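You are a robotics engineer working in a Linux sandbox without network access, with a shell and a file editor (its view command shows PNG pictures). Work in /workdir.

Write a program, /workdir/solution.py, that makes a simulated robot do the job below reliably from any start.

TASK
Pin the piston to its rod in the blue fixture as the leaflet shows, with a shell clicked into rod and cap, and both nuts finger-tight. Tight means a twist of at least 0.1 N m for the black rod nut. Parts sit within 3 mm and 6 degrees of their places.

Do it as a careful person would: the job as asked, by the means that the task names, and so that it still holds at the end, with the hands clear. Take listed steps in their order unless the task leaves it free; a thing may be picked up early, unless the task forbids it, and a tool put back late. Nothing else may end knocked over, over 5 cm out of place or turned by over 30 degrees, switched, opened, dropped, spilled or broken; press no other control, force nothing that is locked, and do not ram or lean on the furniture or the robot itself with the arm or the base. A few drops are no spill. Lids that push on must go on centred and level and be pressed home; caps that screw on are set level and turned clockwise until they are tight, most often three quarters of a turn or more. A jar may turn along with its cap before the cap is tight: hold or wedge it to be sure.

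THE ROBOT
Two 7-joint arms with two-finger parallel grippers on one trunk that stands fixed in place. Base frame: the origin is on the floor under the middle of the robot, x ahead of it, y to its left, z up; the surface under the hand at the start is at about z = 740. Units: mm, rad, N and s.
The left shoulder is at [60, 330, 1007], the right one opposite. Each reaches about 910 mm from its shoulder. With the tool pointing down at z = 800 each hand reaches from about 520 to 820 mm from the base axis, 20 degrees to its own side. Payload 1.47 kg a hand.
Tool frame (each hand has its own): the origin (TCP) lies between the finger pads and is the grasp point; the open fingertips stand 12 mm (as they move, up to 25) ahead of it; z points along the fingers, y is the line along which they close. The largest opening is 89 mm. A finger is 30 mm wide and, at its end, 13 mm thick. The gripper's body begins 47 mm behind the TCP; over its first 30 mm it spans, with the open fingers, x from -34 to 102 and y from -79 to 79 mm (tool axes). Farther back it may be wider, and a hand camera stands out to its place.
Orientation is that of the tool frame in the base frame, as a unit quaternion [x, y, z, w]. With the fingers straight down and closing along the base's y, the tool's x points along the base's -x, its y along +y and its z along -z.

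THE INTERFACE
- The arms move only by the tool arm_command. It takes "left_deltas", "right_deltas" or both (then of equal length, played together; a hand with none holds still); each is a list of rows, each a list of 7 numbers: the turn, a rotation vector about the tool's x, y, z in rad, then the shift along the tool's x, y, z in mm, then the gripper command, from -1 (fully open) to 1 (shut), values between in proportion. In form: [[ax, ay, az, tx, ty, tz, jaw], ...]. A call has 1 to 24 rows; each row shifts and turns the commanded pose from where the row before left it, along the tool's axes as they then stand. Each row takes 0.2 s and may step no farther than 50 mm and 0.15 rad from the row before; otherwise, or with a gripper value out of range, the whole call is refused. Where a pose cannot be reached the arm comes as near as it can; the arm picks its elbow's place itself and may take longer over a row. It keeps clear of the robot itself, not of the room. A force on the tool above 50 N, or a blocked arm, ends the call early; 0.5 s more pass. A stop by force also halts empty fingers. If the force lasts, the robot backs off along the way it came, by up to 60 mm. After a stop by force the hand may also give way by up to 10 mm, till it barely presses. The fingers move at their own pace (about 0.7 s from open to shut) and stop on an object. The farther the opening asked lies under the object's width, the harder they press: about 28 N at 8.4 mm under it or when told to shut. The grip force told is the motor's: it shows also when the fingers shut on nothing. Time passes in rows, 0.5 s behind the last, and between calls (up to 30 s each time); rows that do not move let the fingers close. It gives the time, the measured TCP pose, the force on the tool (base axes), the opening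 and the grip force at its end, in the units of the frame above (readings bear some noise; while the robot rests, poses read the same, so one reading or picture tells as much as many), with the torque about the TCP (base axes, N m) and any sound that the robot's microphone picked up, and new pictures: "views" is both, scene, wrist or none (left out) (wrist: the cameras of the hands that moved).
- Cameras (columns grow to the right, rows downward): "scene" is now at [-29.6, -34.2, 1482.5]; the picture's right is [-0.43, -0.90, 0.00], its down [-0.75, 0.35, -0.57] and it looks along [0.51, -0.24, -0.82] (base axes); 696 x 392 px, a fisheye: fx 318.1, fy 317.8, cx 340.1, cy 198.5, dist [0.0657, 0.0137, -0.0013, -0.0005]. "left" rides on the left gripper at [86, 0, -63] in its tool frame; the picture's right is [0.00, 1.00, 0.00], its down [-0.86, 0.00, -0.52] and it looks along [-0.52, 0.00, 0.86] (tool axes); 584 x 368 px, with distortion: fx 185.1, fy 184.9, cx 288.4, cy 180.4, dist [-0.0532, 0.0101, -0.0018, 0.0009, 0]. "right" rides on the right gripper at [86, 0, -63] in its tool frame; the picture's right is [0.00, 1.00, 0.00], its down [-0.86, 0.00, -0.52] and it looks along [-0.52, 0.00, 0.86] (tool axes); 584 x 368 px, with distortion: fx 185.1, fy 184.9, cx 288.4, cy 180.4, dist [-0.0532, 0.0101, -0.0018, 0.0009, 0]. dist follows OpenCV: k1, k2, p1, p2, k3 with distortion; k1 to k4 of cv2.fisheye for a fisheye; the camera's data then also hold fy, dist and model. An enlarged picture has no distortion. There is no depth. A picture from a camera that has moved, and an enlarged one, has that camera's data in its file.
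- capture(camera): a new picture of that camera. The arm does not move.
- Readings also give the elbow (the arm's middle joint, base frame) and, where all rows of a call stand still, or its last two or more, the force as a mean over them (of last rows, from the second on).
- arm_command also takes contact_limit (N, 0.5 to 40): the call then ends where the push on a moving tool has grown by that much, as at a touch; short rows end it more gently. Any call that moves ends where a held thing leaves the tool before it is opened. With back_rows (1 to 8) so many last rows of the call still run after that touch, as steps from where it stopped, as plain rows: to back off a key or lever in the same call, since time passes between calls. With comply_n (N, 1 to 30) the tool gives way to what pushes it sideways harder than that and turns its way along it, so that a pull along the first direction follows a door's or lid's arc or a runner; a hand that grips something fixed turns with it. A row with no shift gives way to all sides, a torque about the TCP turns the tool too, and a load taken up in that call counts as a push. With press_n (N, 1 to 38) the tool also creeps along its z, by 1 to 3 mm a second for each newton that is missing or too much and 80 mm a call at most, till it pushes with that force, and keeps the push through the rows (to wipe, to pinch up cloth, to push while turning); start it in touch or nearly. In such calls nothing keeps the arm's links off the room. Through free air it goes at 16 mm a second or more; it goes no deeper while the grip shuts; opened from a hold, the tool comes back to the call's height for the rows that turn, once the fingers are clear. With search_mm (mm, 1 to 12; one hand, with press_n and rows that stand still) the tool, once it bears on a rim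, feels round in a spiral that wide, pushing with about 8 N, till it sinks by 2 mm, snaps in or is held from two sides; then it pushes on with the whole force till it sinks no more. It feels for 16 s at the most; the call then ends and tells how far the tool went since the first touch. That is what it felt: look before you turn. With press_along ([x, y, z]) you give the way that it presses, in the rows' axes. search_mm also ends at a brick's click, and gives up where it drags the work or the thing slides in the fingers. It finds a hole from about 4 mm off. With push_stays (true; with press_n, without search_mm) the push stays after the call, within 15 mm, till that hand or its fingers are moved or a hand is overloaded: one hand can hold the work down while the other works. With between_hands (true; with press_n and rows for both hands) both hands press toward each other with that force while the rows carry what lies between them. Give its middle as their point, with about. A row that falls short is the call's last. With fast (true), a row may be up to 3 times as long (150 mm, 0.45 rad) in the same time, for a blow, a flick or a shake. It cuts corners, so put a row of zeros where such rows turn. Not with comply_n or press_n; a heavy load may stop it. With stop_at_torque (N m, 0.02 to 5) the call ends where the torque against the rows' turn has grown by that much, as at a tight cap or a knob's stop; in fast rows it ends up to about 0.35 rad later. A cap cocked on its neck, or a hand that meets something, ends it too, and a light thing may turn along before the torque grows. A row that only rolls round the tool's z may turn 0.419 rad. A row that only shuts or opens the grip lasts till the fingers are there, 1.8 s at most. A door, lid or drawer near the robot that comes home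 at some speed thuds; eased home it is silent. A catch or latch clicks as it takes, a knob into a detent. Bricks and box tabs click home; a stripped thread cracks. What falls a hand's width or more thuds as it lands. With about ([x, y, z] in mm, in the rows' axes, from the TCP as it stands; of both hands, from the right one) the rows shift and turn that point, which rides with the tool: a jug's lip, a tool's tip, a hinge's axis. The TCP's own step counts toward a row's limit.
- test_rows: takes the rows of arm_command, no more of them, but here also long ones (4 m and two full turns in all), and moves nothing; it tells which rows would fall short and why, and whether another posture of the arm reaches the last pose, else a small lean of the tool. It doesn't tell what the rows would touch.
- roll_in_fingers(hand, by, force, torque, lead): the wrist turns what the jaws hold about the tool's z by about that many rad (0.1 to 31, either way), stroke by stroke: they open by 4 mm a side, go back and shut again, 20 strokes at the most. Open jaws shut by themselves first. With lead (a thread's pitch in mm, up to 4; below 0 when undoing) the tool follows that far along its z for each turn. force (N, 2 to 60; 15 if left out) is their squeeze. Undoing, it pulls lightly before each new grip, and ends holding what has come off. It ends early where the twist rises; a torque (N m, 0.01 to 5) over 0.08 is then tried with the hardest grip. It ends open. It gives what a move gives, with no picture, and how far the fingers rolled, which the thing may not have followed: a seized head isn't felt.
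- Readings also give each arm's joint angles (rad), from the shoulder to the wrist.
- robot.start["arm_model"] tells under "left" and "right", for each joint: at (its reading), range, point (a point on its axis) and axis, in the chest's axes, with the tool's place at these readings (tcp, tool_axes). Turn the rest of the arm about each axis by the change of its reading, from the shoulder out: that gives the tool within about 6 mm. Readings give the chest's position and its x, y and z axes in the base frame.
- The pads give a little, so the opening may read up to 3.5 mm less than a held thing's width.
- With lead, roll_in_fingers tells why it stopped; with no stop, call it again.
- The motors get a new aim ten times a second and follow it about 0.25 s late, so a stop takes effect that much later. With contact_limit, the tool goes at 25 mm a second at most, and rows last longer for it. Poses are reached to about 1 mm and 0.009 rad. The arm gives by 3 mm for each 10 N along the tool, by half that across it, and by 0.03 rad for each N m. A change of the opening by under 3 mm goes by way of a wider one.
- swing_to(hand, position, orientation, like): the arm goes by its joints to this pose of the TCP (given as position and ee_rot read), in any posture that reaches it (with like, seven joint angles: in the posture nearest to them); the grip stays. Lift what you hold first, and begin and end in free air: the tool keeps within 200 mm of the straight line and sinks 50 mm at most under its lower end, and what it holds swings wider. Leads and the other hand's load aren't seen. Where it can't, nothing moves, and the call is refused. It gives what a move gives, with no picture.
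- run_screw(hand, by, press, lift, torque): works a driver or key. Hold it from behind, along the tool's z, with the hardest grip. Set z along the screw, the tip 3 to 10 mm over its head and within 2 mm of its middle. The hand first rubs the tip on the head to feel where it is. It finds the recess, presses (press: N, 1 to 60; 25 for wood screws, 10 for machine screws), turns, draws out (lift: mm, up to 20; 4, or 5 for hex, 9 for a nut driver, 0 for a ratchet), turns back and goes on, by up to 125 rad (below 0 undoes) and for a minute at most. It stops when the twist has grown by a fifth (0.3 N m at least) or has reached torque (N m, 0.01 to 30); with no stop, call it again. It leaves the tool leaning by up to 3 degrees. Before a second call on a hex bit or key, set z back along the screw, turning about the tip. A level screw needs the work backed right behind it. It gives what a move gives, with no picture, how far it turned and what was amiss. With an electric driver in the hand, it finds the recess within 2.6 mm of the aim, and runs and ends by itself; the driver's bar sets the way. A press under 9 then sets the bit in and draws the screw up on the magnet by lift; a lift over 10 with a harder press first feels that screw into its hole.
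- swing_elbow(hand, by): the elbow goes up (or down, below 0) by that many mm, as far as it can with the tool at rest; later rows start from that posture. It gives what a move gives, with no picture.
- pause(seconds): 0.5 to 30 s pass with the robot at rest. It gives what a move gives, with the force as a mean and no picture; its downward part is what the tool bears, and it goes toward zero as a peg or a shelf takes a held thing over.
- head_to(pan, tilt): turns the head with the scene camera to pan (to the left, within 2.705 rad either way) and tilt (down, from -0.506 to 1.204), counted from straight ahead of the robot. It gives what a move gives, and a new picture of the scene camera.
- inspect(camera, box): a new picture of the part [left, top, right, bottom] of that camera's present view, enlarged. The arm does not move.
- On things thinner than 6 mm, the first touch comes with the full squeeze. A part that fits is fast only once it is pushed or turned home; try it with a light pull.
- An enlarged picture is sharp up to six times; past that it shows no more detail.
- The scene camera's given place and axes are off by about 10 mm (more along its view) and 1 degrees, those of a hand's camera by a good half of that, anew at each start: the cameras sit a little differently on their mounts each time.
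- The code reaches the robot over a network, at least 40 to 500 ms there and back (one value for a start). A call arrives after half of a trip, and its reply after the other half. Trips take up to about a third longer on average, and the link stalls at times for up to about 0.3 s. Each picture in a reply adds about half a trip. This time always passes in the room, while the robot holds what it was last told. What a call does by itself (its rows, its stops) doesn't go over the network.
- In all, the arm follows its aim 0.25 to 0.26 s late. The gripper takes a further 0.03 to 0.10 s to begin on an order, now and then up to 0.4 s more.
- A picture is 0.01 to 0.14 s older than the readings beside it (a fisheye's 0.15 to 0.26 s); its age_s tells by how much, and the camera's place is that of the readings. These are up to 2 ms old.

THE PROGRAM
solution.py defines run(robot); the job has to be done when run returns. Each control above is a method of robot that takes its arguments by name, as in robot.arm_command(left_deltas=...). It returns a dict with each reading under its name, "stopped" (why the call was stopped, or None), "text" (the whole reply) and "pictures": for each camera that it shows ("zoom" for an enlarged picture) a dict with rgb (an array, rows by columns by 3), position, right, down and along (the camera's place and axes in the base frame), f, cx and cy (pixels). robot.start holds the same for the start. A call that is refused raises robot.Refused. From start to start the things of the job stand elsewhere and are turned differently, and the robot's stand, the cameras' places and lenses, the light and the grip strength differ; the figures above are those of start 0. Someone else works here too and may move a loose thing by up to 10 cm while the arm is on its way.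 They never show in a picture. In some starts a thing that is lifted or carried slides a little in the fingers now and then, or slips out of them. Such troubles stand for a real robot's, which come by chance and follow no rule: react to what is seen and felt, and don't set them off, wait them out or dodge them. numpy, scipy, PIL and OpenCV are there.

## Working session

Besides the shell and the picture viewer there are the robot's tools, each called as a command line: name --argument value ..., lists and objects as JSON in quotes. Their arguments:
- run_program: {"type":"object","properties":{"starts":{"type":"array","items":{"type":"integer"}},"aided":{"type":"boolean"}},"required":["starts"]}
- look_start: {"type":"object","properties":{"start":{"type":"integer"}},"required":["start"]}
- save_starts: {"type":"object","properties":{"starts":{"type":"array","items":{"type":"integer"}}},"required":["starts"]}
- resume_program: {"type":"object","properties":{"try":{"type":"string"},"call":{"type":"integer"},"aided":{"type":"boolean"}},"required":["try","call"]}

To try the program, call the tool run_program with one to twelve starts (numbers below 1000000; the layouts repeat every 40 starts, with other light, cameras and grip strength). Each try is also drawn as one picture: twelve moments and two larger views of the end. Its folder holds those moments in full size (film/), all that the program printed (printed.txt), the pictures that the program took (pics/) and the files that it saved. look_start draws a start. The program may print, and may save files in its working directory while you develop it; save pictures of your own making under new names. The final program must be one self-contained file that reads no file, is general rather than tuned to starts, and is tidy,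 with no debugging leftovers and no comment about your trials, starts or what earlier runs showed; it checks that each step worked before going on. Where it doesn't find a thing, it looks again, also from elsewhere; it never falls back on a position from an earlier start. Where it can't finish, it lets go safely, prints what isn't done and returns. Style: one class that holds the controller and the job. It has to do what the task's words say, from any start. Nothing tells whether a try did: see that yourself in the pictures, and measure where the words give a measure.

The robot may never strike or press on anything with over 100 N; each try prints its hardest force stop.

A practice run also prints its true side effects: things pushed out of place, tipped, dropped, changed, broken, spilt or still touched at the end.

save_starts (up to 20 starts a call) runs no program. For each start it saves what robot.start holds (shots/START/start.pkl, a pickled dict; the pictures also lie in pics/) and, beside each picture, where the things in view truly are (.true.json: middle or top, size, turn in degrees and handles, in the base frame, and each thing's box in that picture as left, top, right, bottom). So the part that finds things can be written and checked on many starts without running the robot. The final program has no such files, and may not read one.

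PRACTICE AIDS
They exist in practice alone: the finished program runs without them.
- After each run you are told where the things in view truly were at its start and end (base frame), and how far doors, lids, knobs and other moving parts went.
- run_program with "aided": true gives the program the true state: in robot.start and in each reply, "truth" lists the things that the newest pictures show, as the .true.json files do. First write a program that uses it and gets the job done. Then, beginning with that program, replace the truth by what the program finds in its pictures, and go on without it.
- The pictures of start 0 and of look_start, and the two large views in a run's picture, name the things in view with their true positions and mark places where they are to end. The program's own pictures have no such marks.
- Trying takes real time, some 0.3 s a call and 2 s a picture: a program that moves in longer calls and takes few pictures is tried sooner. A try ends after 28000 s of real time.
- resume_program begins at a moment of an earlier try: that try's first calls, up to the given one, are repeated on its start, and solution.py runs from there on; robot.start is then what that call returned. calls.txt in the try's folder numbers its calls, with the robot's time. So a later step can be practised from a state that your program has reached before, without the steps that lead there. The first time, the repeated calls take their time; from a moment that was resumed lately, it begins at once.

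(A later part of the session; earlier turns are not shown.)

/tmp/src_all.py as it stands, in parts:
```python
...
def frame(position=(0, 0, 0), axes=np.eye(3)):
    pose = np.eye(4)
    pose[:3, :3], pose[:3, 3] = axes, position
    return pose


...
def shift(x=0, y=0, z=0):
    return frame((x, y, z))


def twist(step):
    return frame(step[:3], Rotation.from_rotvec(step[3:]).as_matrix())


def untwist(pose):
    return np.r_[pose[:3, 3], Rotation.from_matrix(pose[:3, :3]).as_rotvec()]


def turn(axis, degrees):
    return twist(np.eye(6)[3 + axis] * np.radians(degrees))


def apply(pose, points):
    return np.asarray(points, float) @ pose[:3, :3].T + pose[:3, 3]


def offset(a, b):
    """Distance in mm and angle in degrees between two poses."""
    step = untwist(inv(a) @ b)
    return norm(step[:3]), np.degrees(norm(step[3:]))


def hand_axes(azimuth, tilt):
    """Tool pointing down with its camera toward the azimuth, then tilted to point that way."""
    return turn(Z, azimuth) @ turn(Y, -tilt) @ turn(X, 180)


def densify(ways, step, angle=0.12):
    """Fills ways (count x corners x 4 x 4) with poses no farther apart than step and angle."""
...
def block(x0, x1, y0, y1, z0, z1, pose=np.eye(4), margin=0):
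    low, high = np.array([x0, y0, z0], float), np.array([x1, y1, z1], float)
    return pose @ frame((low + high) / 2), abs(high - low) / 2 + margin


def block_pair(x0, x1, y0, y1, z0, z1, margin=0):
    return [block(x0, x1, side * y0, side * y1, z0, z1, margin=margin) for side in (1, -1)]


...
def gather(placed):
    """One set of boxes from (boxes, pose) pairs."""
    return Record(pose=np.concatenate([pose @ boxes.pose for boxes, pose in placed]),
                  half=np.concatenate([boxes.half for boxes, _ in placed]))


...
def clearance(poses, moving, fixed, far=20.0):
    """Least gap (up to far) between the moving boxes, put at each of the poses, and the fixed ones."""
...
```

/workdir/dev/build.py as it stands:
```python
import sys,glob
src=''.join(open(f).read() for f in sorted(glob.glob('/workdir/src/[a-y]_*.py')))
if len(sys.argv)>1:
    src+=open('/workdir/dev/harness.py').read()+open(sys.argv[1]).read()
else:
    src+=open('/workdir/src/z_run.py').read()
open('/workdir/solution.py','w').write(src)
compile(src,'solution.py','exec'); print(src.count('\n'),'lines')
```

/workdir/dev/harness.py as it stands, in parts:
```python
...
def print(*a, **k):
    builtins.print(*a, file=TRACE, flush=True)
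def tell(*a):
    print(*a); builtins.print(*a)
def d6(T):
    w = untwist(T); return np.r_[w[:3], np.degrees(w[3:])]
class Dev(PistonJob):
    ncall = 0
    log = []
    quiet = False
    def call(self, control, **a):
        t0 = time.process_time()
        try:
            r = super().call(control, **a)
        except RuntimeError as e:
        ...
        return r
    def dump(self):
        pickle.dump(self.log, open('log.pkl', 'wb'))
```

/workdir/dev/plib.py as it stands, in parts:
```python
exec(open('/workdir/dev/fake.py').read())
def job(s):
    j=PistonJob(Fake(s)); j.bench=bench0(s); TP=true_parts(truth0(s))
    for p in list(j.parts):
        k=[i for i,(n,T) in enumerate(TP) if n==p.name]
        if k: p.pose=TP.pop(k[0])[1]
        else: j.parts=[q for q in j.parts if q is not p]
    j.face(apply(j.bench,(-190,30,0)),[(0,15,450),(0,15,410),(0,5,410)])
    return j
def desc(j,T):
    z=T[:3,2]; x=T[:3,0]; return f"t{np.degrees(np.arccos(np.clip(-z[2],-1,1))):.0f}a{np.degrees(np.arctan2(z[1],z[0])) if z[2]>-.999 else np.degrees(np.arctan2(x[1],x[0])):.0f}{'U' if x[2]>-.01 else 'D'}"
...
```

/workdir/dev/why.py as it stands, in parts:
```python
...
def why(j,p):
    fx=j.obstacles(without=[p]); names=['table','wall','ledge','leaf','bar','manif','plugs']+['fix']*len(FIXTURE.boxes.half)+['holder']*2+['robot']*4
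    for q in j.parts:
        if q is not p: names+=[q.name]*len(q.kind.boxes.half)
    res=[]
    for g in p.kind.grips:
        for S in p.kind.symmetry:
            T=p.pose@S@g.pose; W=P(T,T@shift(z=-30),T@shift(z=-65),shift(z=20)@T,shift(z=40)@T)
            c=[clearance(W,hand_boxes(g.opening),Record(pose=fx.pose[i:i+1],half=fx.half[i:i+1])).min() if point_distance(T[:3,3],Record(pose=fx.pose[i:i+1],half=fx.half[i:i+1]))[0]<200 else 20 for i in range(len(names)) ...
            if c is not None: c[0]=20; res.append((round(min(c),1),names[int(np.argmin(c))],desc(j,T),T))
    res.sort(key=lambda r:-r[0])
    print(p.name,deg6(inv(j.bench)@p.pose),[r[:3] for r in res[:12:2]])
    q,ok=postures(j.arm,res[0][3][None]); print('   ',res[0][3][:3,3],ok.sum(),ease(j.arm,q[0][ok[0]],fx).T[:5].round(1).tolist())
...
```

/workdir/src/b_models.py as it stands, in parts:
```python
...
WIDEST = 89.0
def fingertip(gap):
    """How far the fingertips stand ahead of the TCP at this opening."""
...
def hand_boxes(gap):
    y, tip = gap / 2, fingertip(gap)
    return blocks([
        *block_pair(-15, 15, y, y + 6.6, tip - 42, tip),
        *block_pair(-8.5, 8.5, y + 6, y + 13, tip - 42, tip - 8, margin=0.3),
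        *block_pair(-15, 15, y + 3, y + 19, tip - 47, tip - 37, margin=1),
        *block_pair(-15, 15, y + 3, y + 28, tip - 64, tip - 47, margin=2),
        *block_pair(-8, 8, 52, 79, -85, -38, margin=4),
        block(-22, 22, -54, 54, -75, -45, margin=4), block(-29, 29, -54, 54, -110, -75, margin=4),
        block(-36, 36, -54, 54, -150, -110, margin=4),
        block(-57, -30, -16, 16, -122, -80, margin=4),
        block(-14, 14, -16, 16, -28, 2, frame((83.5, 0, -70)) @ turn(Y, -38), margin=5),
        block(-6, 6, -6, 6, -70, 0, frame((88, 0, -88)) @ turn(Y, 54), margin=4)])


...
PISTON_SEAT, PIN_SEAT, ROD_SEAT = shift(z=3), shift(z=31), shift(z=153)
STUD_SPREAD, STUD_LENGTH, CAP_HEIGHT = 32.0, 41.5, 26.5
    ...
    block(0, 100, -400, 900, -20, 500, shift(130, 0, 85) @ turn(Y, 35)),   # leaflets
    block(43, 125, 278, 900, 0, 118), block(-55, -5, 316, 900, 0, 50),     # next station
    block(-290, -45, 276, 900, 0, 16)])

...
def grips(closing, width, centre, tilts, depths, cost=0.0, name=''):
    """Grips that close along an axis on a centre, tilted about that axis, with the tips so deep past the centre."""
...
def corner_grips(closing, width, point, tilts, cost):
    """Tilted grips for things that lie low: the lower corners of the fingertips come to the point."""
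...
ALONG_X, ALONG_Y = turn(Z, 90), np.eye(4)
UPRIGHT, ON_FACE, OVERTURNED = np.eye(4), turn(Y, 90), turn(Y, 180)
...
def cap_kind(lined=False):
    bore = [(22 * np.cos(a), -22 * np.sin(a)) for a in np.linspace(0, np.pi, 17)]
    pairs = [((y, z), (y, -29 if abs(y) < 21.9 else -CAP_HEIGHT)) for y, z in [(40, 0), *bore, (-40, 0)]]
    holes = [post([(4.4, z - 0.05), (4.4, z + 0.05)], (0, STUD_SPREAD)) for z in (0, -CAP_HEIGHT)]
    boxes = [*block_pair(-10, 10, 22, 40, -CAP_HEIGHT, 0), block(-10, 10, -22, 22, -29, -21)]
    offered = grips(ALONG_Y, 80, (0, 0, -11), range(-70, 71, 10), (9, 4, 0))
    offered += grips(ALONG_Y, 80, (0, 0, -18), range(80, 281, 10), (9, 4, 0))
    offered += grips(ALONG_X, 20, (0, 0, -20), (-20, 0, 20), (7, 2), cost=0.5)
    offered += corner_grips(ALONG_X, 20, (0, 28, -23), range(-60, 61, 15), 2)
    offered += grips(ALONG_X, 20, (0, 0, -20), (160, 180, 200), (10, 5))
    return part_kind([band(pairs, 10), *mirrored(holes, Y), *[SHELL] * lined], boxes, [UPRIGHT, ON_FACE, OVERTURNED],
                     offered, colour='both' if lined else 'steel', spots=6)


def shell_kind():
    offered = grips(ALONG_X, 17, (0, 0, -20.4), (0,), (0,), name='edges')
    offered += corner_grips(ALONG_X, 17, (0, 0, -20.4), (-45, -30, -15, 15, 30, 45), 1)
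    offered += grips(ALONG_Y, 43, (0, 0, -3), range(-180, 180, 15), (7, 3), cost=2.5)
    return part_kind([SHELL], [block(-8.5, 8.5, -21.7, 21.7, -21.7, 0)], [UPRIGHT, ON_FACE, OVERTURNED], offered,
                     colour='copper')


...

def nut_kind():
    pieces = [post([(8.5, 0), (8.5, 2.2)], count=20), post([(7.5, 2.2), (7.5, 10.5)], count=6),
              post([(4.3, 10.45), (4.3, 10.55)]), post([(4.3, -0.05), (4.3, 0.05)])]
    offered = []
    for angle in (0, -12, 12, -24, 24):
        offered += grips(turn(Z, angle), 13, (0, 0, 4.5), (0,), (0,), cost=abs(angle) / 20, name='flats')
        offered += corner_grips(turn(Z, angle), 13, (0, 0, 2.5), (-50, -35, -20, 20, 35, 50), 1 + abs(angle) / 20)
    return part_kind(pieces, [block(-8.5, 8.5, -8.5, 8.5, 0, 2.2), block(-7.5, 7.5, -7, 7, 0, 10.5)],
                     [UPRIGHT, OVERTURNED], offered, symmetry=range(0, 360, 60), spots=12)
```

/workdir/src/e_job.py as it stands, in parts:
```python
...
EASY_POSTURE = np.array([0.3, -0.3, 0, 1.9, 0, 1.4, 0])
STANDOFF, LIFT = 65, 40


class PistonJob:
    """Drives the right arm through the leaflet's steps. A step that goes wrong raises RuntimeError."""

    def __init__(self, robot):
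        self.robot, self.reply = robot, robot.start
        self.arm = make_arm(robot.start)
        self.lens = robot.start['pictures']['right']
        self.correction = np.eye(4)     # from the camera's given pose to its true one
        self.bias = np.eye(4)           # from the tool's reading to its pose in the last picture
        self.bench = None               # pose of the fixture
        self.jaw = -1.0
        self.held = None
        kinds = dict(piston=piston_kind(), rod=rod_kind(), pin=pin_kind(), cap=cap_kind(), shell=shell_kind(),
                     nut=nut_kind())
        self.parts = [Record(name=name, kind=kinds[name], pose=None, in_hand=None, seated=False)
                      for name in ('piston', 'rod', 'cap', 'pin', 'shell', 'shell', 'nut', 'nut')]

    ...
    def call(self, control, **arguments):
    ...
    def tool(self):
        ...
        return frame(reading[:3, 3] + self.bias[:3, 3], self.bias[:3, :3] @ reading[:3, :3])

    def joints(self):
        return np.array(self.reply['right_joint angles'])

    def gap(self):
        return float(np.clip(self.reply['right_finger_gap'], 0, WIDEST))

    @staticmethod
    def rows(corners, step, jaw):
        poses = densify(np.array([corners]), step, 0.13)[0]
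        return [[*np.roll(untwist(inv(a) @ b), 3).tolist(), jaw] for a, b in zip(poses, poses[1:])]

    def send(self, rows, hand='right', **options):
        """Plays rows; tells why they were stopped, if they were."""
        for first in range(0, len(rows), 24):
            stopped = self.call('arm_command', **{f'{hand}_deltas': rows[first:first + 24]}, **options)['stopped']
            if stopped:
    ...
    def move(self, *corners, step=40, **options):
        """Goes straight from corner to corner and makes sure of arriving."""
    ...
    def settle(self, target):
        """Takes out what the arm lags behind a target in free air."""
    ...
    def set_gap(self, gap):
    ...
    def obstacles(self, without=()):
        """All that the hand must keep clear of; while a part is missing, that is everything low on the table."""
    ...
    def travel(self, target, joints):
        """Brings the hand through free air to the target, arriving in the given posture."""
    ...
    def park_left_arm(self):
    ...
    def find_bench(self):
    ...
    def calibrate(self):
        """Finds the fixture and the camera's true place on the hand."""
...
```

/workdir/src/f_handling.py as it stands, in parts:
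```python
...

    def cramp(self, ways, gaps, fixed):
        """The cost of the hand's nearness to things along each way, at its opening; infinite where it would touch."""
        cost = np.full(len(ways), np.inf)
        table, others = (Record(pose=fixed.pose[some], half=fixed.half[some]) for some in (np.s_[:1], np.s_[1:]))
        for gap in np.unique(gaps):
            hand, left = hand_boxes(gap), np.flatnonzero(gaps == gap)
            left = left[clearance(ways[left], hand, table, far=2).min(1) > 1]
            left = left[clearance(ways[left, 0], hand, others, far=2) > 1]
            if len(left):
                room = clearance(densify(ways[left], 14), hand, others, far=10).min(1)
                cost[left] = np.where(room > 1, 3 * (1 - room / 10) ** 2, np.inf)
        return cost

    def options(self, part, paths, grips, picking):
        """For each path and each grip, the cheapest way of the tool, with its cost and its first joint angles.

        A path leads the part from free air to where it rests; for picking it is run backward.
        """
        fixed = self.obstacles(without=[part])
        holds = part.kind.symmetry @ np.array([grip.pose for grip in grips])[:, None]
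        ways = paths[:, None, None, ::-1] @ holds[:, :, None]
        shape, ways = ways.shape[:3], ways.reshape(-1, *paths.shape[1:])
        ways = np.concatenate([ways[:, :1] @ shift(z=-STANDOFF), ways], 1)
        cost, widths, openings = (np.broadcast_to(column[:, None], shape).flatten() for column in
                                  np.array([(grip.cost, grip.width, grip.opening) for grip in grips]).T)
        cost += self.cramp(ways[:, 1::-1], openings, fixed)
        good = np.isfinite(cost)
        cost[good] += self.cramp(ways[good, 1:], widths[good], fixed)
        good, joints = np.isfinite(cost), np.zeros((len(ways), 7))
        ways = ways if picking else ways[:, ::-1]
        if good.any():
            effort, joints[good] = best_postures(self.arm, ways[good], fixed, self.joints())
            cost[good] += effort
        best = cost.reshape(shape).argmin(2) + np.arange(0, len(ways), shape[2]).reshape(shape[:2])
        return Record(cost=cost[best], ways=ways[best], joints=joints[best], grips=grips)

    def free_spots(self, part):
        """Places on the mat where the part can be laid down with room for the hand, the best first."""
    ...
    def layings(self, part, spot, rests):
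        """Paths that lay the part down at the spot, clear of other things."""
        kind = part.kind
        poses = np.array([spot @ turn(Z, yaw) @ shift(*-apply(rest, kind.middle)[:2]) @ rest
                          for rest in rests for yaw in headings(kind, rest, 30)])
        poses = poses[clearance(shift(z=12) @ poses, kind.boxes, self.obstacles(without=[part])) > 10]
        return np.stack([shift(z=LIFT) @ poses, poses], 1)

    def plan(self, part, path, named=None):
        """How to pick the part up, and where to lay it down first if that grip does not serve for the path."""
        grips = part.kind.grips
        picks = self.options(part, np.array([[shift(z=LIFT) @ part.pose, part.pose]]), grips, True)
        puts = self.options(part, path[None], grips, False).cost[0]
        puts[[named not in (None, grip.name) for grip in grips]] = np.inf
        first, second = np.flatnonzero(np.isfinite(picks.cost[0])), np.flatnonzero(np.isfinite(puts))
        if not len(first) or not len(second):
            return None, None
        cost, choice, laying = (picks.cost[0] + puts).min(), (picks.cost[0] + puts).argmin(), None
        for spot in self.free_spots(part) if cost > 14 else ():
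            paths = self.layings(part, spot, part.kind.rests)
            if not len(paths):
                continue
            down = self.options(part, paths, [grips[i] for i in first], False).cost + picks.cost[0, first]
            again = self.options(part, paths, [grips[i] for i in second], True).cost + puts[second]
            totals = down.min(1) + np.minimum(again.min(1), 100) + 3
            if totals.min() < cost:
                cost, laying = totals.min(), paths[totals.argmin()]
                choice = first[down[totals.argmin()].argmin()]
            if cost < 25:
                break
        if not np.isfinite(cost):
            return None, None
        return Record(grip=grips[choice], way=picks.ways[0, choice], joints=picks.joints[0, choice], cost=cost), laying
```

View /tmp/o.png

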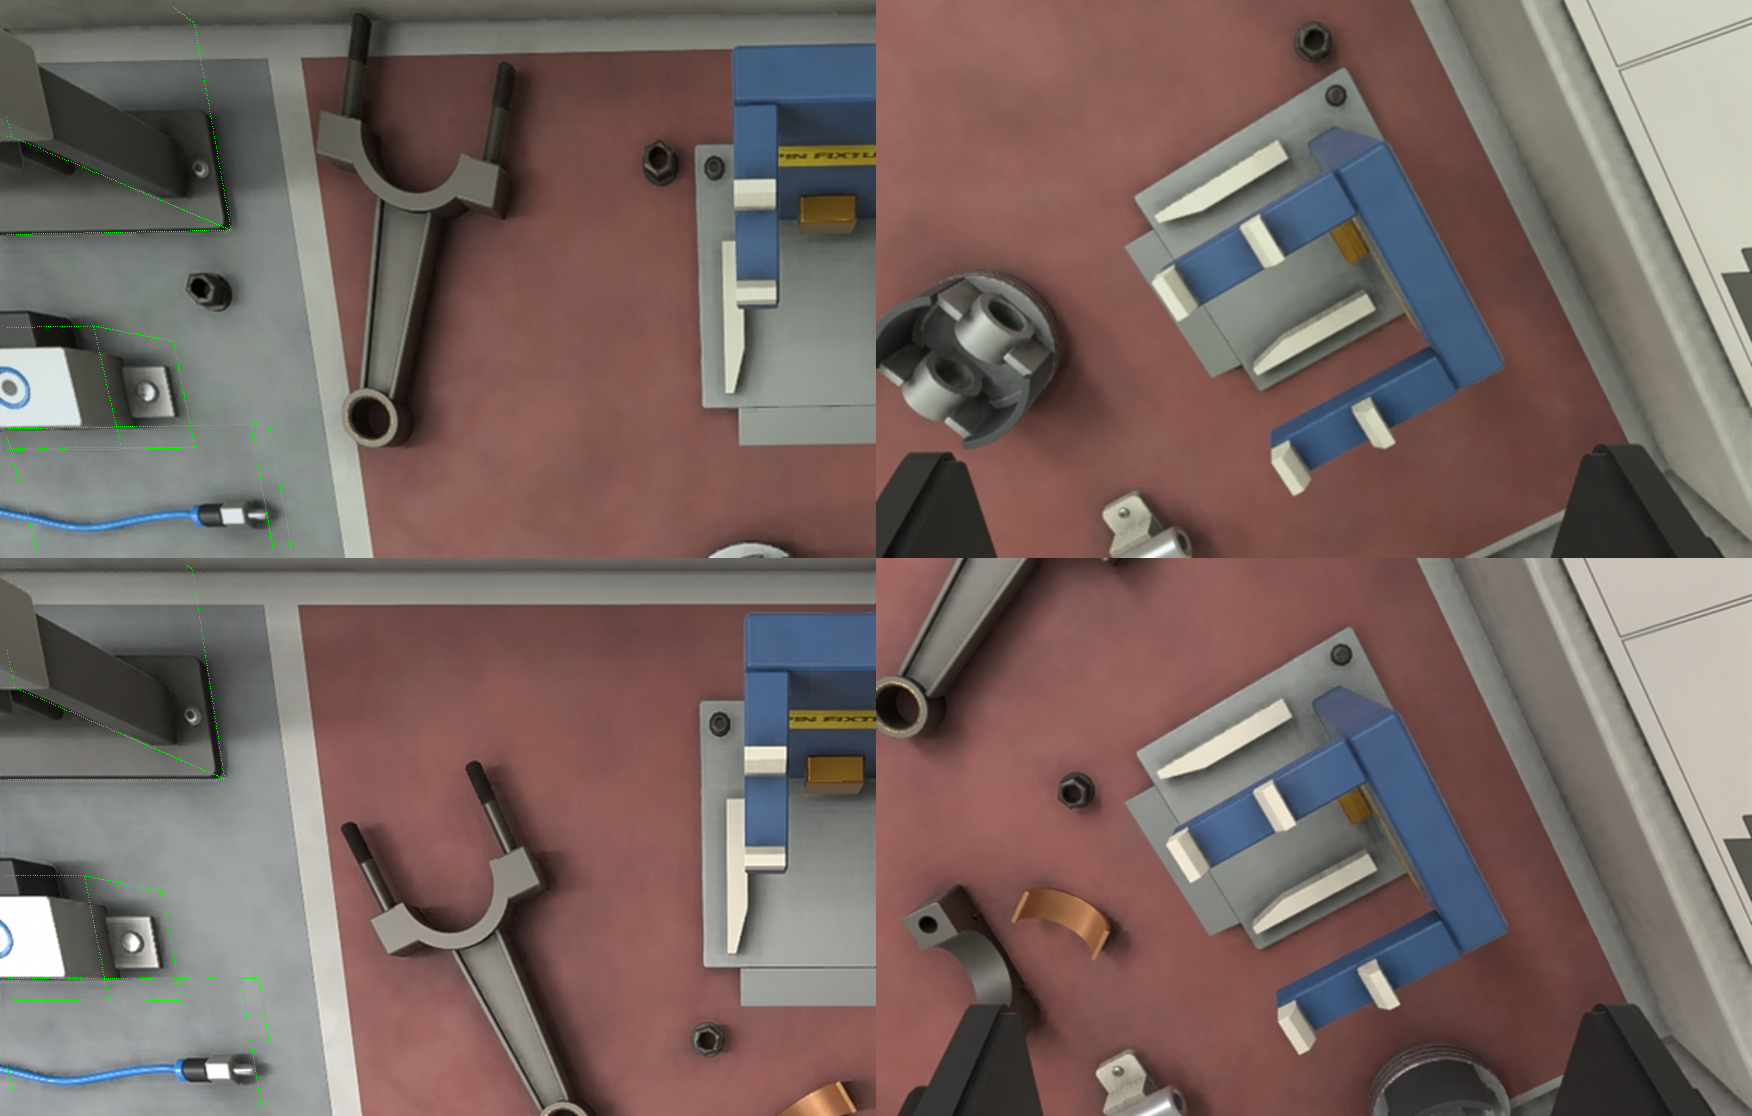

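```bash
cd /workdir && python3 - <<'E'
p='/workdir/src/b_models.py'; s=open(p).read()
s=s.replace("""    block(43, 125, 278, 900, 0, 118), block(-55, -5, 316, 900, 0, 50),     # next station
    block(-290, -45, 276, 900, 0, 16)])""","""    block(43, 125, 278, 900, 0, 118), block(-50, 8, 337, 900, 0, 50),      # next station
    block(-46, -14, 318, 340, 0, 8), block(-290, -76, 277, 900, 0, 16)])""")
s=s.replace("""    for angle in (0, -12, 12, -24, 24):
        offered += grips(turn(Z, angle), 13, (0, 0, 4.5), (0,), (0,), cost=abs(angle) / 20, name='flats')
        offered += corner_grips(turn(Z, angle), 13, (0, 0, 2.5), (-50, -35, -20, 20, 35, 50), 1 + abs(angle) / 20)
""","""    for angle in range(-24, 25, 8):
        offered += grips(turn(Z, angle), 13, (0, 0, 4.5), (0,), (0,), cost=abs(angle) / 10, name='flats')
        offered += corner_grips(turn(Z, angle), 13, (0, 0, 2.5), range(15, 61, 9), 1 + abs(angle) / 10)
""")
s=s.replace("corner_grips(ALONG_X, 20, (0, 28, -23), range(-60, 61, 15), 2)","corner_grips(ALONG_X, 20, (0, 28, -23), range(-60, 61, 10), 2)")
s=s.replace("(-45, -30, -15, 15, 30, 45), 1)","(15, 30, 45), 1)")
s=s.replace("""        *block_pair(-8, 8, 52, 79, -85, -38, margin=4),
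        block(-22, 22, -54, 54, -75, -45, margin=4), block(-29, 29, -54, 54, -110, -75, margin=4),
        block(-36, 36, -54, 54, -150, -110, margin=4),
""","""        *block_pair(-8, 8, 52, 79, -85, -38, margin=3),
        block(-22, 22, -54, 54, -75, -45, margin=3), block(-30, 30, -54, 54, -110, -75, margin=3),
        block(-36, 36, -54, 54, -150, -110, margin=3),
""")
open(p,'w').write(s)
E
sed -i "s/'bar','manif','plugs'/'bar','manif','foot','plugs'/" dev/why.py; python3 dev/why.py 1:cap 22:cap 20:nut 30:nut | sed 's/np.float64//g' | grep -v '^  '; export OMP_NUM_THREADS=1 OPENBLAS_NUM_THREADS=1; (python3 /tmp/p1.py 0 1 7 11 > /tmp/pa.txt 2>&1 &) ; python3 /tmp/p1.py 20 22 30 25 > /tmp/pb.txt 2>&1; cat /tmp/pa.txt /tmp/pb.txt | sort -n | sed 's/ |shell [0-3]ed:[^ ]*//g; s/ |nut [0-5]fl:[^ ]*//g'
```

```text
1 cap [  68.5   78.5   29.    -0.    -0.  -106. ] [((7.9), 'fix', 't60a-16U'), ((-1.6), 'fix', 't40a-16D'), ((-4.6), 'fix', 't60a-16U'), ((-13.3), 'fix', 't50a-16U'), ((-16.1), 'fix', 't30a-16D'), ((-16.6), 'fix', 't10a164U')]
22 cap [-21.5 273.5  29.    0.    0.  125. ] [((17.5), 'foot', 't20a35D'), ((12.0), 'plugs', 't10a35D'), ((11.6), 'plugs', 't20a35U'), ((10.9), 'foot', 't60a35U'), ((10.1), 'plugs', 't30a35D'), ((10.1), 'foot', 't30a35D')]
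20 nut [ 16.5  291.5    0.05   0.     0.   -85.  ] [((4.8), 'manif', 't60a27U'), ((3.2), 'bar', 't51a43U'), ((2.9), 'bar', 't51a51U'), ((2.5), 'manif', 't51a27U'), ((2.4), 'manif', 't33a11U'), ((2.4), 'manif', 't33a-1U')]
20 nut [ 66.5   74.5    0.05   0.     0.   172.  ] [((6.3), 'fix', 't51a-52U'), ((4.4), 'fix', 't60a-44U'), ((2.3), 'leaf', 't51a-60U'), ((0.5), 'fix', 't51a-24U'), ((-1.0), 'fix', 't60a-16U'), ((-1.5), 'leaf', 't33a-52D')]
30 nut [-249.5   240.5     0.05    0.      0.    155.  ] [(20, 'table', 't15a-101U'), (20, 'table', 't0a-93U'), (20, 'table', 't0a87U'), (20, 'table', 't15a-93U'), (20, 'table', 't24a-93U'), (20, 'table', 't15a-85U')]
30 nut [ 86.5   83.5    0.05   0.     0.   167.  ] [((10.5), 'leaf', 't60a-37U'), ((8.5), 'fix', 't60a-21U'), ((4.0), 'fix', 't60a-13U'), ((-2.8), 'leaf', 't33a-37U'), ((-3.7), 'fix', 't42a-29U'), ((-4.0), 'leaf', 't0a-177U')]
0: |piston 8sk:t40a-169U>t40a0U |rod 7en:t15a174U>t75a0D |pin 6en:t15a180D>t15a-0D |cap 103:t10a161D>L 17:t60a-150U>L 6:t30a120D>t60a0U |nut 7fl:t0a-145U>t0a0U 22s
1: |piston 6sk:t60a-99U>t60a0U |rod 7en:t15a-166U>t75a0D |pin 6en:t15a180D>t15a-0D |shell FAIL |cap FAIL |nut 6fl:t0a131U>t0a0U |nut 11:t42a-104D>L 4fl:t0a90U>t0a0U 11s
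7: |piston 4sk:t40a-103U>t40a0U |rod 6en:t0a21U>t90a0U |pin FAIL |cap 12:t60a37U>L 4:t0a-60U>t90a-0U 11s
11: |piston 2sk:t50a-97D>t50a0D |rod 8en:t15a180U>t75a0D |pin 3en:t50a-0D>t50a-0D |shell 9:t15a-178D>L 1ed:t0a-60U>t0a-90U |shell 5ed:t0a95U>t0a-38U |cap 14:t60a52U>L 4:t20a90D>t70a0U 14s
20: |piston 5sk:t50a15D>t50a0D |rod 6en:t0a163U>t90a0D |pin 5en:t20a180D>t20a-0D |cap 11:t60a-19U>L 4:t0a-60U>t90a-0U |nut 11:t51a35U>L 4fl:t0a0U>t0a0U |nut 14:t51a-52U>L 4fl:t0a0U>t0a0U 16s
22: |piston 5sk:t50a-54U>t50a0U |rod 5en:t20a170D>t70a0U |pin 6en:t20a180D>t20a-0D |shell 5ed:t0a100U>t0a-145U |cap 106:t20a35D>L 11:t60a-90U>L 5:t30a-60D>t60a0U |nut 10:t33a-98D>L 4fl:t0a60U>t0a0U |nut 7fl:t0a-6U>t0a0U 19s
25: |piston 5sk:t40a-141D>t40a-0D |rod 10:t20a-2U>L 5en:t0a60U>t90a0D |pin 5en:t20a180D>t20a-0D |shell FAIL |cap 10:t60a58U>L 4:t0a-60U>t90a0U 10s
30: |piston 4sk:t50a-107U>t50a0U |rod 6en:t5a27U>t95a-0U |pin 4en:t45a-0U>t45a-0U |cap 103:t10a154D>L 103:t10a-180D>L 103:t10a-180D>L 103:t10a-180D>L |nut 16:t60a-37U>L 4fl:t0a0U>t0a0U 54s
```

```bash
cd /workdir && python3 - <<'E'
p='/workdir/src/f_handling.py'; s=open(p).read()
s=s.replace("def cramp(self, ways, gaps, fixed):","def cramp(ways, gaps, fixed, least):").replace("    def cramp(","    @staticmethod\n    def cramp(")
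s=s.replace("far=2).min(1) > 1]","far=2).min(1) > least]").replace("far=2) > 1]","far=2) > least]").replace("np.where(room > 1,","np.where(room > least,")
s=s.replace("def options(self, part, paths, grips, picking):","def options(self, part, paths, grips, picking=False, ignoring=(), least=1.0):")
s=s.replace("""        fixed = self.obstacles(without=[part])
        holds =""","""        fixed = self.obstacles(without=[part, *ignoring])
        holds =""").replace("openings, fixed)","openings, fixed, least)").replace("widths[good], fixed)","widths[good], fixed, least)")
s=s.replace("return Record(cost=cost[best], ways=ways[best], joints=joints[best], grips=grips)","return Record(cost=cost[best], ways=ways[best], joints=joints[best])")
s=s.replace("""        return np.stack([shift(z=LIFT) @ poses, poses], 1)
""","""        return lowering(poses)
""")
a=s.index('    def plan(')
s=s[:a]+'''    def plan(self, part, paths, grips, ignoring=()):
        """How to pick the part up, and where to lay it down first if that grip is not among those that serve a path."""
        every = part.kind.grips
        picks = self.options(part, lowering(part.pose[None]), every, True, ignoring)
        puts = self.options(part, paths, every, False, ignoring)
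        direct = np.where([grips in (None, grip.name) for grip in every], puts.cost.min(0), np.inf)
        if np.isinf(picks.cost).all() or np.isinf(direct).all():
            return None
        total, laying = picks.cost[0] + direct, None
        for spot in self.free_spots(part) if total.min() > 14 else ():
            layings = self.layings(part, spot, part.kind.rests)
            if not len(layings):
                continue
            there, ahead = self.options(part, layings, every).cost, direct
            for _ in range(2):
                onward = there + (there + ahead).min(1, keepdims=True) + 3
                ahead = np.minimum(direct, onward.min(0))
            totals = picks.cost + onward
            if totals.min() < total.min():
                total, laying = totals.min(0), layings[totals.min(1).argmin()]
            if total.min() < 22:
                break
        best = total.argmin()
        return Record(cost=total[best], grip=every[best], way=picks.ways[0, best], joints=picks.joints[0, best],
                      laying=laying, put=puts.ways[puts.cost[:, best].argmin(), best]) if np.isfinite(total[best]) else None

    def in_the_way(self, part, paths, grips):
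        """The loose part that most hinders bringing this one along a path."""
        loose = [other for other in self.parts if other is not part and not other.seated]
        plan = self.plan(part, paths, grips, loose)
        if not plan or not loose:
            raise RuntimeError(f'no grip was found for the {part.name}')
        poses = np.concatenate([densify(way[None], 15)[0] for way in (plan.way, plan.put)])
        hand = hand_boxes(plan.grip.opening)
        return min(loose, key=lambda other: clearance(poses, hand, gather([(other.kind.boxes, other.pose)])).min())

    # ------------------------------------------------------------ handling parts

    def feel(self, target, limit, step=1.5):
        """Goes gently toward the target; tells whether a touch ended the move."""
        return bool(self.send(self.rows([self.tool(), target], step, self.jaw), contact_limit=limit))

    def press(self, direction, force, seconds, **options):
        along = (np.array(direction, float) @ self.tool()[:3, :3]).tolist()
        self.send([[0, 0, 0, 0, 0, 0, self.jaw]] * round(5 * seconds), press_n=force, press_along=along, **options)

    def aim(self, pose):
        """Where the tool must be for the held part to have this pose."""
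        return pose @ inv(self.held.in_hand)

    def load(self):
        """Where the held part is."""
        return self.tool() @ self.held.in_hand

    def pick(self, part, plan):
        """Takes a close look at the part, grips it and lifts it."""
        grip = plan.grip
        part.pose = plan.way[1] @ inv(grip.pose)
        self.set_gap(grip.opening)
        self.travel(plan.way[0], plan.joints)
        seen = self.measure(part, (4, 4, 0.3, 0.2, 0.2, 5))
        if seen.share < 0.5 or offset(seen.pose, part.pose)[0] > 8:
            raise RuntimeError(f'the {part.name} is not where it was')
        part.pose = seen.pose
        aim = part.pose @ grip.pose
        self.settle(aim @ shift(z=-35))
        if not self.feel(aim, 5, step=5):
            self.settle(aim)
        elif offset(self.tool(), aim)[0] < 3:
            self.move(shift(z=0.7) @ self.tool())
        else:
            raise RuntimeError(f'the fingers met something on their way to the {part.name}')
        self.set_gap(0)
        if not -4.5 < self.gap() - grip.width < 3:
            raise RuntimeError(f'the fingers missed the {part.name}')
        error = untwist(inv(self.tool()) @ aim) * (1, 0, 1, 0, 1, 0)
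        self.held, self.grip, part.in_hand = part, grip, twist(error) @ inv(grip.pose)
        self.move(shift(z=LIFT) @ self.tool(), step=15)

    def check_load(self):
        """Measures how the part lies in the hand; gives how far (mm, degrees) that is from what was thought."""
        part = self.held
        seen = self.measure(part, (2, 0.3, 2, 0.4, 4, 0.4))
        if self.gap() < self.grip.width - 5 or seen.share < 0.4:
            raise RuntimeError(f'the {part.name} has slipped')
        before, part.in_hand = part.in_hand, inv(self.tool()) @ seen.pose
        return offset(before, part.in_hand)

    def carry(self, paths):
        """Carries the held part to the start of the easiest of the paths, and gives that path."""
        part = self.held
        for _ in range(3):
            grip = Record(**{**vars(self.grip), 'pose': inv(part.in_hand), 'cost': 0.0})
            puts = self.options(part, paths, [grip], least=-1)
            best = puts.cost.argmin()
            if np.isinf(puts.cost[best]):
                break
            part.in_hand = inv(puts.ways[best, 0, 0]) @ paths[best, 0]
            self.travel(puts.ways[best, 0, 0], puts.joints[best, 0])
            if max(self.check_load()) < 3:
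                return paths[best]
        raise RuntimeError(f'the {part.name} lies badly in the hand')

    def release(self):
        self.held.pose = self.load()
        self.set_gap(self.grip.opening)
        self.held = None

    def back_off(self):
        self.move(self.tool() @ shift(z=-STANDOFF), step=15)

    def set_down(self, paths):
        part, place = self.held, self.carry(paths)[-1]
        self.settle(self.aim(shift(z=5) @ place))
        self.feel(self.aim(shift(z=-4) @ place), 2, step=1)
        self.release()
        part.pose = place
        self.back_off()

    def bring(self, part, paths, grips=None, nested=False):
        """Gets the part into the hand with a grip that serves one of the paths, regripping on the table as needed."""
        for _ in range(6):
            plan = self.plan(part, paths, grips)
            if plan:
                self.pick(part, plan)
                if plan.laying is None:
                    return
                self.set_down(plan.laying[None])
            elif nested:
                break
            else:
                self.clear_away(self.in_the_way(part, paths, grips))
            self.survey()
        raise RuntimeError(f'the {part.name} cannot be gripped as it must be')

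    def clear_away(self, part):
        """Lays the part, right side up, where there is room."""
        paths = np.concatenate([self.layings(part, spot, part.kind.rests[:1]) for spot in self.free_spots(part)][:1])
        self.bring(part, paths, nested=True)
        self.set_down(paths)
'''
open(p,'w').write(s)
p='/workdir/src/e_job.py'; s=open(p).read()
s=s.replace('''STANDOFF, LIFT = 65, 40
''','''STANDOFF, LIFT = 65, 40


def lowering(poses):
    """Paths that lower a part to these poses."""
    return np.stack([shift(z=LIFT) @ poses, poses], 1)
''').replace("        self.held = None\n","        self.held = self.grip = None\n")
open(p,'w').write(s)
p='/workdir/src/b_models.py'; s=open(p).read()
s=s.replace('''def nut_kind():''','''def pin_pushes():
    """Ways of pushing the pin's near end with a corner of the shut fingertips."""
    return [Record(pose=shift(-28, 0, -1) @ hand_axes(0, tilt) @ shift(-14.3, 0, 0.7 - fingertip(0)) @ turn(Z, side),
                   width=0.0, opening=0.0, cost=abs(tilt - 40) / 20) for tilt in range(20, 65, 5) for side in (0, 180)]


def nut_kind():''')
open(p,'w').write(s)
E
cat > src/g_steps.py <<'E'

    # ------------------------------------------------------------ the leaflet's steps

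    def part(self, name, seated=False):
        return next(part for part in self.parts if part.name == name and part.seated == seated)

    def fetch(self, part, path, grips=None):
        """Brings a part to the start of its path."""
        paths = np.array([path])
        self.bring(part, paths, grips)
        self.carry(paths)

    def seat_piston(self):
        piston, seat = self.part('piston'), self.bench @ PISTON_SEAT
        self.fetch(piston, [seat @ shift(-75, 0, 42), seat @ shift(-62, 0, 2), seat @ shift(-1, 0, 1.5)])
        self.move(self.aim(seat @ shift(-62, 0, 2)), step=15)
        self.settle(self.aim(seat @ shift(-35, 0, 1.8)))
        self.feel(self.aim(seat @ shift(-5, 0, 1.8)), 12, step=4)
        self.feel(shift(z=-5) @ self.tool(), 3, step=1)
        self.feel(shift(x=12) @ self.tool(), 8, step=1)
        self.note('piston at stop')
        self.release()
        self.back_off()
        piston.pose, piston.seated = self.measure(piston, (2, 2, 0.5, 0.3, 0.3, 3)).pose, True

    def seat_rod(self):
        rod, seat = self.part('rod'), self.bench @ ROD_SEAT
        self.fetch(rod, [seat @ shift(-50, 0, 52), seat @ shift(0, 0, 45), seat])
        self.move(self.aim(seat @ shift(0, 0, 45)), step=15)
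        self.settle(self.aim(seat @ shift(z=32)))
        self.feel(self.aim(seat @ shift(z=-4)), 5)
        self.note('rod down')
        self.release()
        self.back_off()
        rod.pose, rod.seated = self.measure(rod, (1, 1.5, 1, 0.5, 0.5, 1)).pose, True

    def seat_pin(self):
        pin, seat = self.part('pin'), self.bench @ PIN_SEAT
        self.fetch(pin, [seat @ shift(-85, 0, 20), seat @ shift(-70), seat @ shift(-24)], 'end')
        self.settle(self.aim(seat @ shift(-63)))
        self.feel(self.aim(seat @ shift(-22)), 8)
        self.note('pin in')
        self.release()
        self.back_off()
        self.set_gap(0)
        pushes = self.options(pin, np.array([[pin.pose @ shift(-12), seat @ shift(-4)]]), pin_pushes())
        best = pushes.cost.argmin()
        way = pushes.ways[0, best]
        self.travel(way[0], pushes.joints[0, best])
        self.settle(way[0])
        self.feel(shift(x=10) @ way[1], 15)
        self.note('pin pushed', self.tool() @ inv(pin_pushes()[best].pose))
        self.move(shift(x=-10) @ self.tool())
        self.back_off()
        pin.pose, pin.seated = seat, True

    def click_shell(self, saddle):
        shell = self.part('shell')
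        self.fetch(shell, [saddle @ shift(z=70), saddle @ shift(z=6.5)], 'edges')
        self.settle(self.aim(saddle @ shift(z=12)))
        self.feel(self.aim(saddle), 3, step=1)
        self.note('shell down')
        self.release()
        self.move(self.tool() @ shift(z=-22))
        self.set_gap(0)
        self.feel(self.tool() @ shift(z=22), 4)
        self.note('shell touched', self.tool() @ shift(z=fingertip(0)))
        self.press((0, 0, -1), 25, 3)
        self.note('shell pressed', self.tool() @ shift(z=fingertip(0)))
        self.back_off()
        shell.pose, shell.seated = saddle, True
        self.measure(shell, (1, 1, 1, 5, 1, 1))
        return shell

    def line_rod(self):
        self.click_shell(self.part('rod', True).pose)

    def line_cap(self):
        cap = self.part('cap')
        shell = self.click_shell(cap.pose)
        self.parts = [part for part in self.parts if part is not shell]
        cap.kind = cap_kind(lined=True)

    def seat_cap(self):
        cap, seat = self.part('cap'), self.part('rod', True).pose @ OVERTURNED
        self.fetch(cap, [shift(z=60) @ seat, seat])
        self.settle(self.aim(shift(z=STUD_LENGTH + 4) @ seat))
        self.feel(self.aim(shift(z=-4) @ seat), 6)
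        self.note('cap down')
        self.release()
        self.back_off()
        cap.pose, cap.seated = self.measure(cap, (1, 1, 1, 1, 1, 1)).pose, True

    def screw_nut(self, side):
        nut, rod = self.part('nut'), self.part('rod', True)
        tip = rod.pose @ shift(0, side * STUD_SPREAD, STUD_LENGTH)
        self.fetch(nut, [tip @ shift(z=25), tip @ shift(z=CAP_HEIGHT - STUD_LENGTH)], 'flats')
        self.settle(self.aim(tip @ shift(z=3)))
        self.feel(self.aim(tip @ shift(z=-8)), 3, step=1)
        self.note('nut down')
        top = self.tool()
        for _ in range(5):
            reply = self.call('roll_in_fingers', hand='right', by=25, lead=1.25, torque=0.2)
            self.note('rolled', self.tool() @ nut.in_hand)
            if 'twist' in reply['text']:
                break
        self.jaw = 1 - 2 * self.gap() / WIDEST
        self.release()
        self.back_off()
        nut.seated = True
        self.measure(nut, (1, 1, 3, 1, 1, 20))
E
python3 - <<'E'
p='/workdir/dev/harness.py'; s=open(p).read()
s=s.replace("    def dump(self):","""    def note(self, what, pose=None):
        pose = self.load() if pose is None else pose
        print('>>', what, d6(inv(self.bench) @ pose))
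    def measure(self, part, spread, basis=None):
        self.tag = ('hand ' if part is self.held else 'see ') + part.name
        pose = self.load() if part is self.held else part.pose
        r = super().measure(part, spread, basis)
        ref = self.tool() if part is self.held else frame(pose[:3, 3], self.bench[:3, :3])
        self.log[-1]['fit'] = r.pose; self.log[-1]['part'] = [i for i, p in enumerate(self.parts) if p is part][0]
        print(f'>> {self.tag} share {r.share:.2f} n{r.count} change', d6(inv(ref) @ r.pose @ inv(pose) @ ref), 'at', d6(inv(self.bench) @ r.pose), self.true(part.name))
        return r
    def true(self, name):
        return [(apply(inv(self.bench), t['centre']).round(1).tolist(), t['yaw'], t['tilt']) for t in getattr(self, 'truth', None) or [] if TRUE_NAMES.get(t['name']) == name]
    def survey(self):
        self.tag = 'over'; super().survey()
        print('>> survey', ' '.join(f"{p.name}{apply(inv(self.bench) @ p.pose, p.kind.middle).round()}{'' if p.pose[2, 2] > .9 or p.name == 'rod' else '(TURNED)'}" for p in self.parts if not p.seated))
    def plan(self, part, *a, **k):
        t0 = time.process_time(); r = super().plan(part, *a, **k)
        print('>> plan', part.name, r and f"cost {r.cost:.1f} {r.grip.name} {desc(r.way[1])} -> {'LAY' + str(d6(inv(self.bench) @ r.laying[-1])) if r.laying is not None else desc(r.put[-2])}", f'{time.process_time() - t0:.1f}s')
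        return r
    def sight_fixture(self):
        self.tag = 'fix'; return super().sight_fixture()
    def sight_fingers(self):
        self.tag = 'fingers'; v, r = super().sight_fingers(); print('share', r.share, r.count, d6(inv(v.tool) @ r.pose)); return v, r
    def snapshot(self, label):
        state = dict(correction=self.correction, bias=self.bias, bench=self.bench, jaw=self.jaw, ncall=self.ncall, arm=vars(self.arm),
                     lens={k: v for k, v in self.lens.items() if k != 'rgb'}, parts=[(p.name, p.pose, p.seated, p.kind.colour) for p in self.parts])
        pickle.dump(state, open(f'state_{label}.pkl', 'wb')); print('== snapshot', label, 'call', self.ncall)
    def dump(self):""")
s=s.replace("class Dev(","""TRUE_NAMES = {'piston':'piston','connecting rod':'rod','piston pin':'pin','rod cap':'cap','bearing shell':'shell','black rod nut':'nut'}
def desc(T):
    z=T[:3,2]; x=T[:3,0]; return f"t{np.degrees(np.arccos(np.clip(-z[2],-1,1))):.0f}a{np.degrees(np.arctan2(z[1],z[0])) if z[2]>-.999 else np.degrees(np.arctan2(x[1],x[0])):.0f}{'U' if x[2]>-.01 else 'D'}"
class Dev(""")
open(p,'w').write(s)
E
cat > dev/t_all.py <<'E'
def run(robot):
    j = Dev(robot); t0 = time.time(); label = 'start'
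    try:
        j.find_bench(); j.park_left_arm(); j.calibrate(); print('correction', d6(j.correction), 'bench', d6(j.bench))
        for label, step in [('piston', j.seat_piston), ('rod', j.seat_rod), ('pin', j.seat_pin), ('shell1', j.line_rod), ('shell2', j.line_cap), ('cap', j.seat_cap),
                            ('nut1', lambda: j.screw_nut(1)), ('nut2', lambda: j.screw_nut(-1))][:STEPS]:
            j.snapshot(label); j.survey(); step()
        tell('done')
    except Exception as e:
        print(traceback.format_exc()); tell(label, repr(e))
    j.dump(); print('wall', time.time() - t0, 'cpu', time.process_time())
STEPS = 3
E
python3 dev/build.py dev/t_all.py
```

```text
1581 lines
```

run_program --starts '[17,20,3]' --aided true

```text
start 17: the program ran to its end; ended at 135 s after 72 calls; force stops 0; side effects: pr rod is still touched; picture: runs/010_start17/film.png
truly, at the start (base frame, mm): piston middle [512.0, -259.0, 765.0], turned -168.0 degrees; connecting rod middle [594.0, -97.0, 750.0], turned -88.0 degrees; piston pin middle [510.0, -371.0, 767.0], turned -90.0 degrees; rod cap middle [412.0, -269.0, 754.0], turned -109.0 degrees; bearing shell middle [424.0, -107.0, 750.0], turned -70.0 degrees; bearing shell middle [432.0, -169.0, 750.0], turned -81.0 degrees; black rod nut middle [699.0, -384.0, 745.0], turned 110.0 degrees; black rod nut middle [547.0, -417.0, 745.0], turned 151.0 degrees; air line plug middle [400.0, 28.0, 746.0], turned 90.0 degrees; air line plug middle [440.0, 28.0, 746.0], turned 90.0 degrees; air line plug middle [480.0, 28.0, 746.0], turned 90.0 degrees; air line plug middle [520.0, 28.0, 746.0], turned 90.0 degrees; air line plug middle [560.0, 28.0, 746.0], turned 90.0 degrees
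truly, at the end (base frame, mm): piston middle [649.0, -272.0, 769.0], turned -95.0 degrees; connecting rod middle [599.0, -97.0, 850.0], turned -88.0 degrees; piston pin middle [510.0, -371.0, 767.0], turned -90.0 degrees; rod cap middle [412.0, -269.0, 754.0], turned -109.0 degrees; bearing shell middle [424.0, -107.0, 750.0], turned -70.0 degrees; bearing shell middle [432.0, -169.0, 750.0], turned -81.0 degrees; black rod nut middle [699.0, -384.0, 745.0], turned 110.0 degrees; black rod nut middle [547.0, -417.0, 745.0], turned 151.0 degrees; air line plug middle [560.0, 28.0, 746.0], turned 90.0 degrees; air line plug middle [520.0, 28.0, 746.0], turned 90.0 degrees; air line plug middle [480.0, 28.0, 746.0], turned 90.0 degrees; air line plug middle [440.0, 28.0, 746.0], turned 90.0 degrees; air line plug middle [400.0, 28.0, 746.0], turned 90.0 degrees; piston and rod leaflet middle [880.0, -270.0, 953.0], turned -90.0 degrees; air line chart middle [877.0, 197.0, 953.0], turned -90.0 degrees; valve bridge middle [515.0, 530.0, 748.0], turned -86.0 degrees
rod RuntimeError('no clear way leads there')

start 20: the program ran to its end; ended at 107 s after 68 calls; force stops 0; side effects: pr rod is still touched; picture: runs/010_start20/film.png
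truly, at the start (base frame, mm): piston middle [507.0, -236.0, 765.0], turned -75.0 degrees; connecting rod middle [677.0, -77.0, 750.0], turned -107.0 degrees; piston pin middle [510.0, -372.0, 767.0], turned -90.0 degrees; rod cap middle [455.0, -103.0, 754.0], turned -109.0 degrees; bearing shell middle [391.0, -45.0, 750.0], turned -72.0 degrees; bearing shell middle [416.0, -193.0, 750.0], turned -58.0 degrees; black rod nut middle [665.0, 20.0, 745.0], turned -175.0 degrees; black rod nut middle [715.0, -197.0, 745.0], turned 82.0 degrees; air line plug middle [480.0, 28.0, 746.0], turned 90.0 degrees; air line plug middle [440.0, 28.0, 746.0], turned 90.0 degrees; air line plug middle [520.0, 28.0, 746.0], turned 90.0 degrees; air line plug middle [400.0, 28.0, 746.0], turned 90.0 degrees; air line plug middle [560.0, 28.0, 746.0], turned 90.0 degrees
truly, at the end (base frame, mm): piston middle [650.0, -271.0, 769.0], turned -90.0 degrees; connecting rod middle [616.0, -77.0, 789.0], turned -107.0 degrees; piston pin middle [510.0, -372.0, 767.0], turned -90.0 degrees; rod cap middle [455.0, -103.0, 754.0], turned -109.0 degrees; bearing shell middle [391.0, -45.0, 750.0], turned -72.0 degrees; bearing shell middle [416.0, -193.0, 750.0], turned -58.0 degrees; black rod nut middle [665.0, 20.0, 745.0], turned -175.0 degrees; black rod nut middle [715.0, -197.0, 745.0], turned 82.0 degrees; air line plug middle [560.0, 28.0, 746.0], turned 90.0 degrees; air line plug middle [520.0, 28.0, 746.0], turned 90.0 degrees; air line plug middle [480.0, 28.0, 746.0], turned 90.0 degrees; air line plug middle [440.0, 28.0, 746.0], turned 90.0 degrees; air line plug middle [400.0, 28.0, 746.0], turned 90.0 degrees; piston and rod leaflet middle [878.0, -256.0, 953.0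], turned -89.0 degrees; air line chart middle [877.0, 197.0, 953.0], turned -90.0 degrees; valve bridge middle [515.0, 530.0, 748.0], turned -86.0 degrees
rod RuntimeError('no clear way leads there')

start 3: the program ran to its end; ended at 123 s after 68 calls; force stops 0; side effects: pr rod is still touched; picture: runs/010_start3/film.png
truly, at the start (base frame, mm): piston middle [457.0, -323.0, 765.0], turned 52.0 degrees; connecting rod middle [572.0, -133.0, 750.0], turned -118.0 degrees; piston pin middle [460.0, -422.0, 767.0], turned -90.0 degrees; rod cap middle [441.0, -211.0, 754.0], turned -98.0 degrees; bearing shell middle [380.0, -156.0, 750.0], turned -108.0 degrees; bearing shell middle [381.0, -273.0, 750.0], turned -95.0 degrees; black rod nut middle [330.0, -258.0, 745.0], turned -8.0 degrees; black rod nut middle [371.0, -393.0, 745.0], turned 122.0 degrees; air line plug middle [350.0, -22.0, 746.0], turned 90.0 degrees; air line plug middle [390.0, -22.0, 746.0], turned 90.0 degrees; air line plug middle [430.0, -22.0, 746.0], turned 90.0 degrees; air line plug middle [470.0, -22.0, 746.0], turned 90.0 degrees; air line plug middle [510.0, -22.0, 746.0], turned 90.0 degrees
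truly, at the end (base frame, mm): piston middle [600.0, -322.0, 769.0], turned 90.0 degrees; connecting rod middle [586.0, -140.0, 847.0], turned -118.0 degrees; piston pin middle [460.0, -422.0, 767.0], turned -90.0 degrees; rod cap middle [441.0, -211.0, 754.0], turned -98.0 degrees; bearing shell middle [380.0, -156.0, 750.0], turned -108.0 degrees; bearing shell middle [381.0, -273.0, 750.0], turned -95.0 degrees; black rod nut middle [330.0, -258.0, 745.0], turned -8.0 degrees; black rod nut middle [371.0, -393.0, 745.0], turned 122.0 degrees; air line plug middle [510.0, -22.0, 746.0], turned 90.0 degrees; air line plug middle [470.0, -22.0, 746.0], turned 90.0 degrees; piston and rod leaflet middle [828.0, -312.0, 953.0], turned -90.0 degrees; air line plug middle [430.0, -22.0, 746.0], turned 90.0 degrees; air line plug middle [390.0, -22.0, 746.0], turned 90.0 degrees; air line plug middle [350.0, -22.0, 746.0], turned 90.0 degrees; air line chart middle [827.0, 147.0, 953.0], turned -90.0 degrees; valve bridge middle [465.0, 480.0, 748.0], turned -86.0 degrees
rod RuntimeError('no clear way leads there')
```

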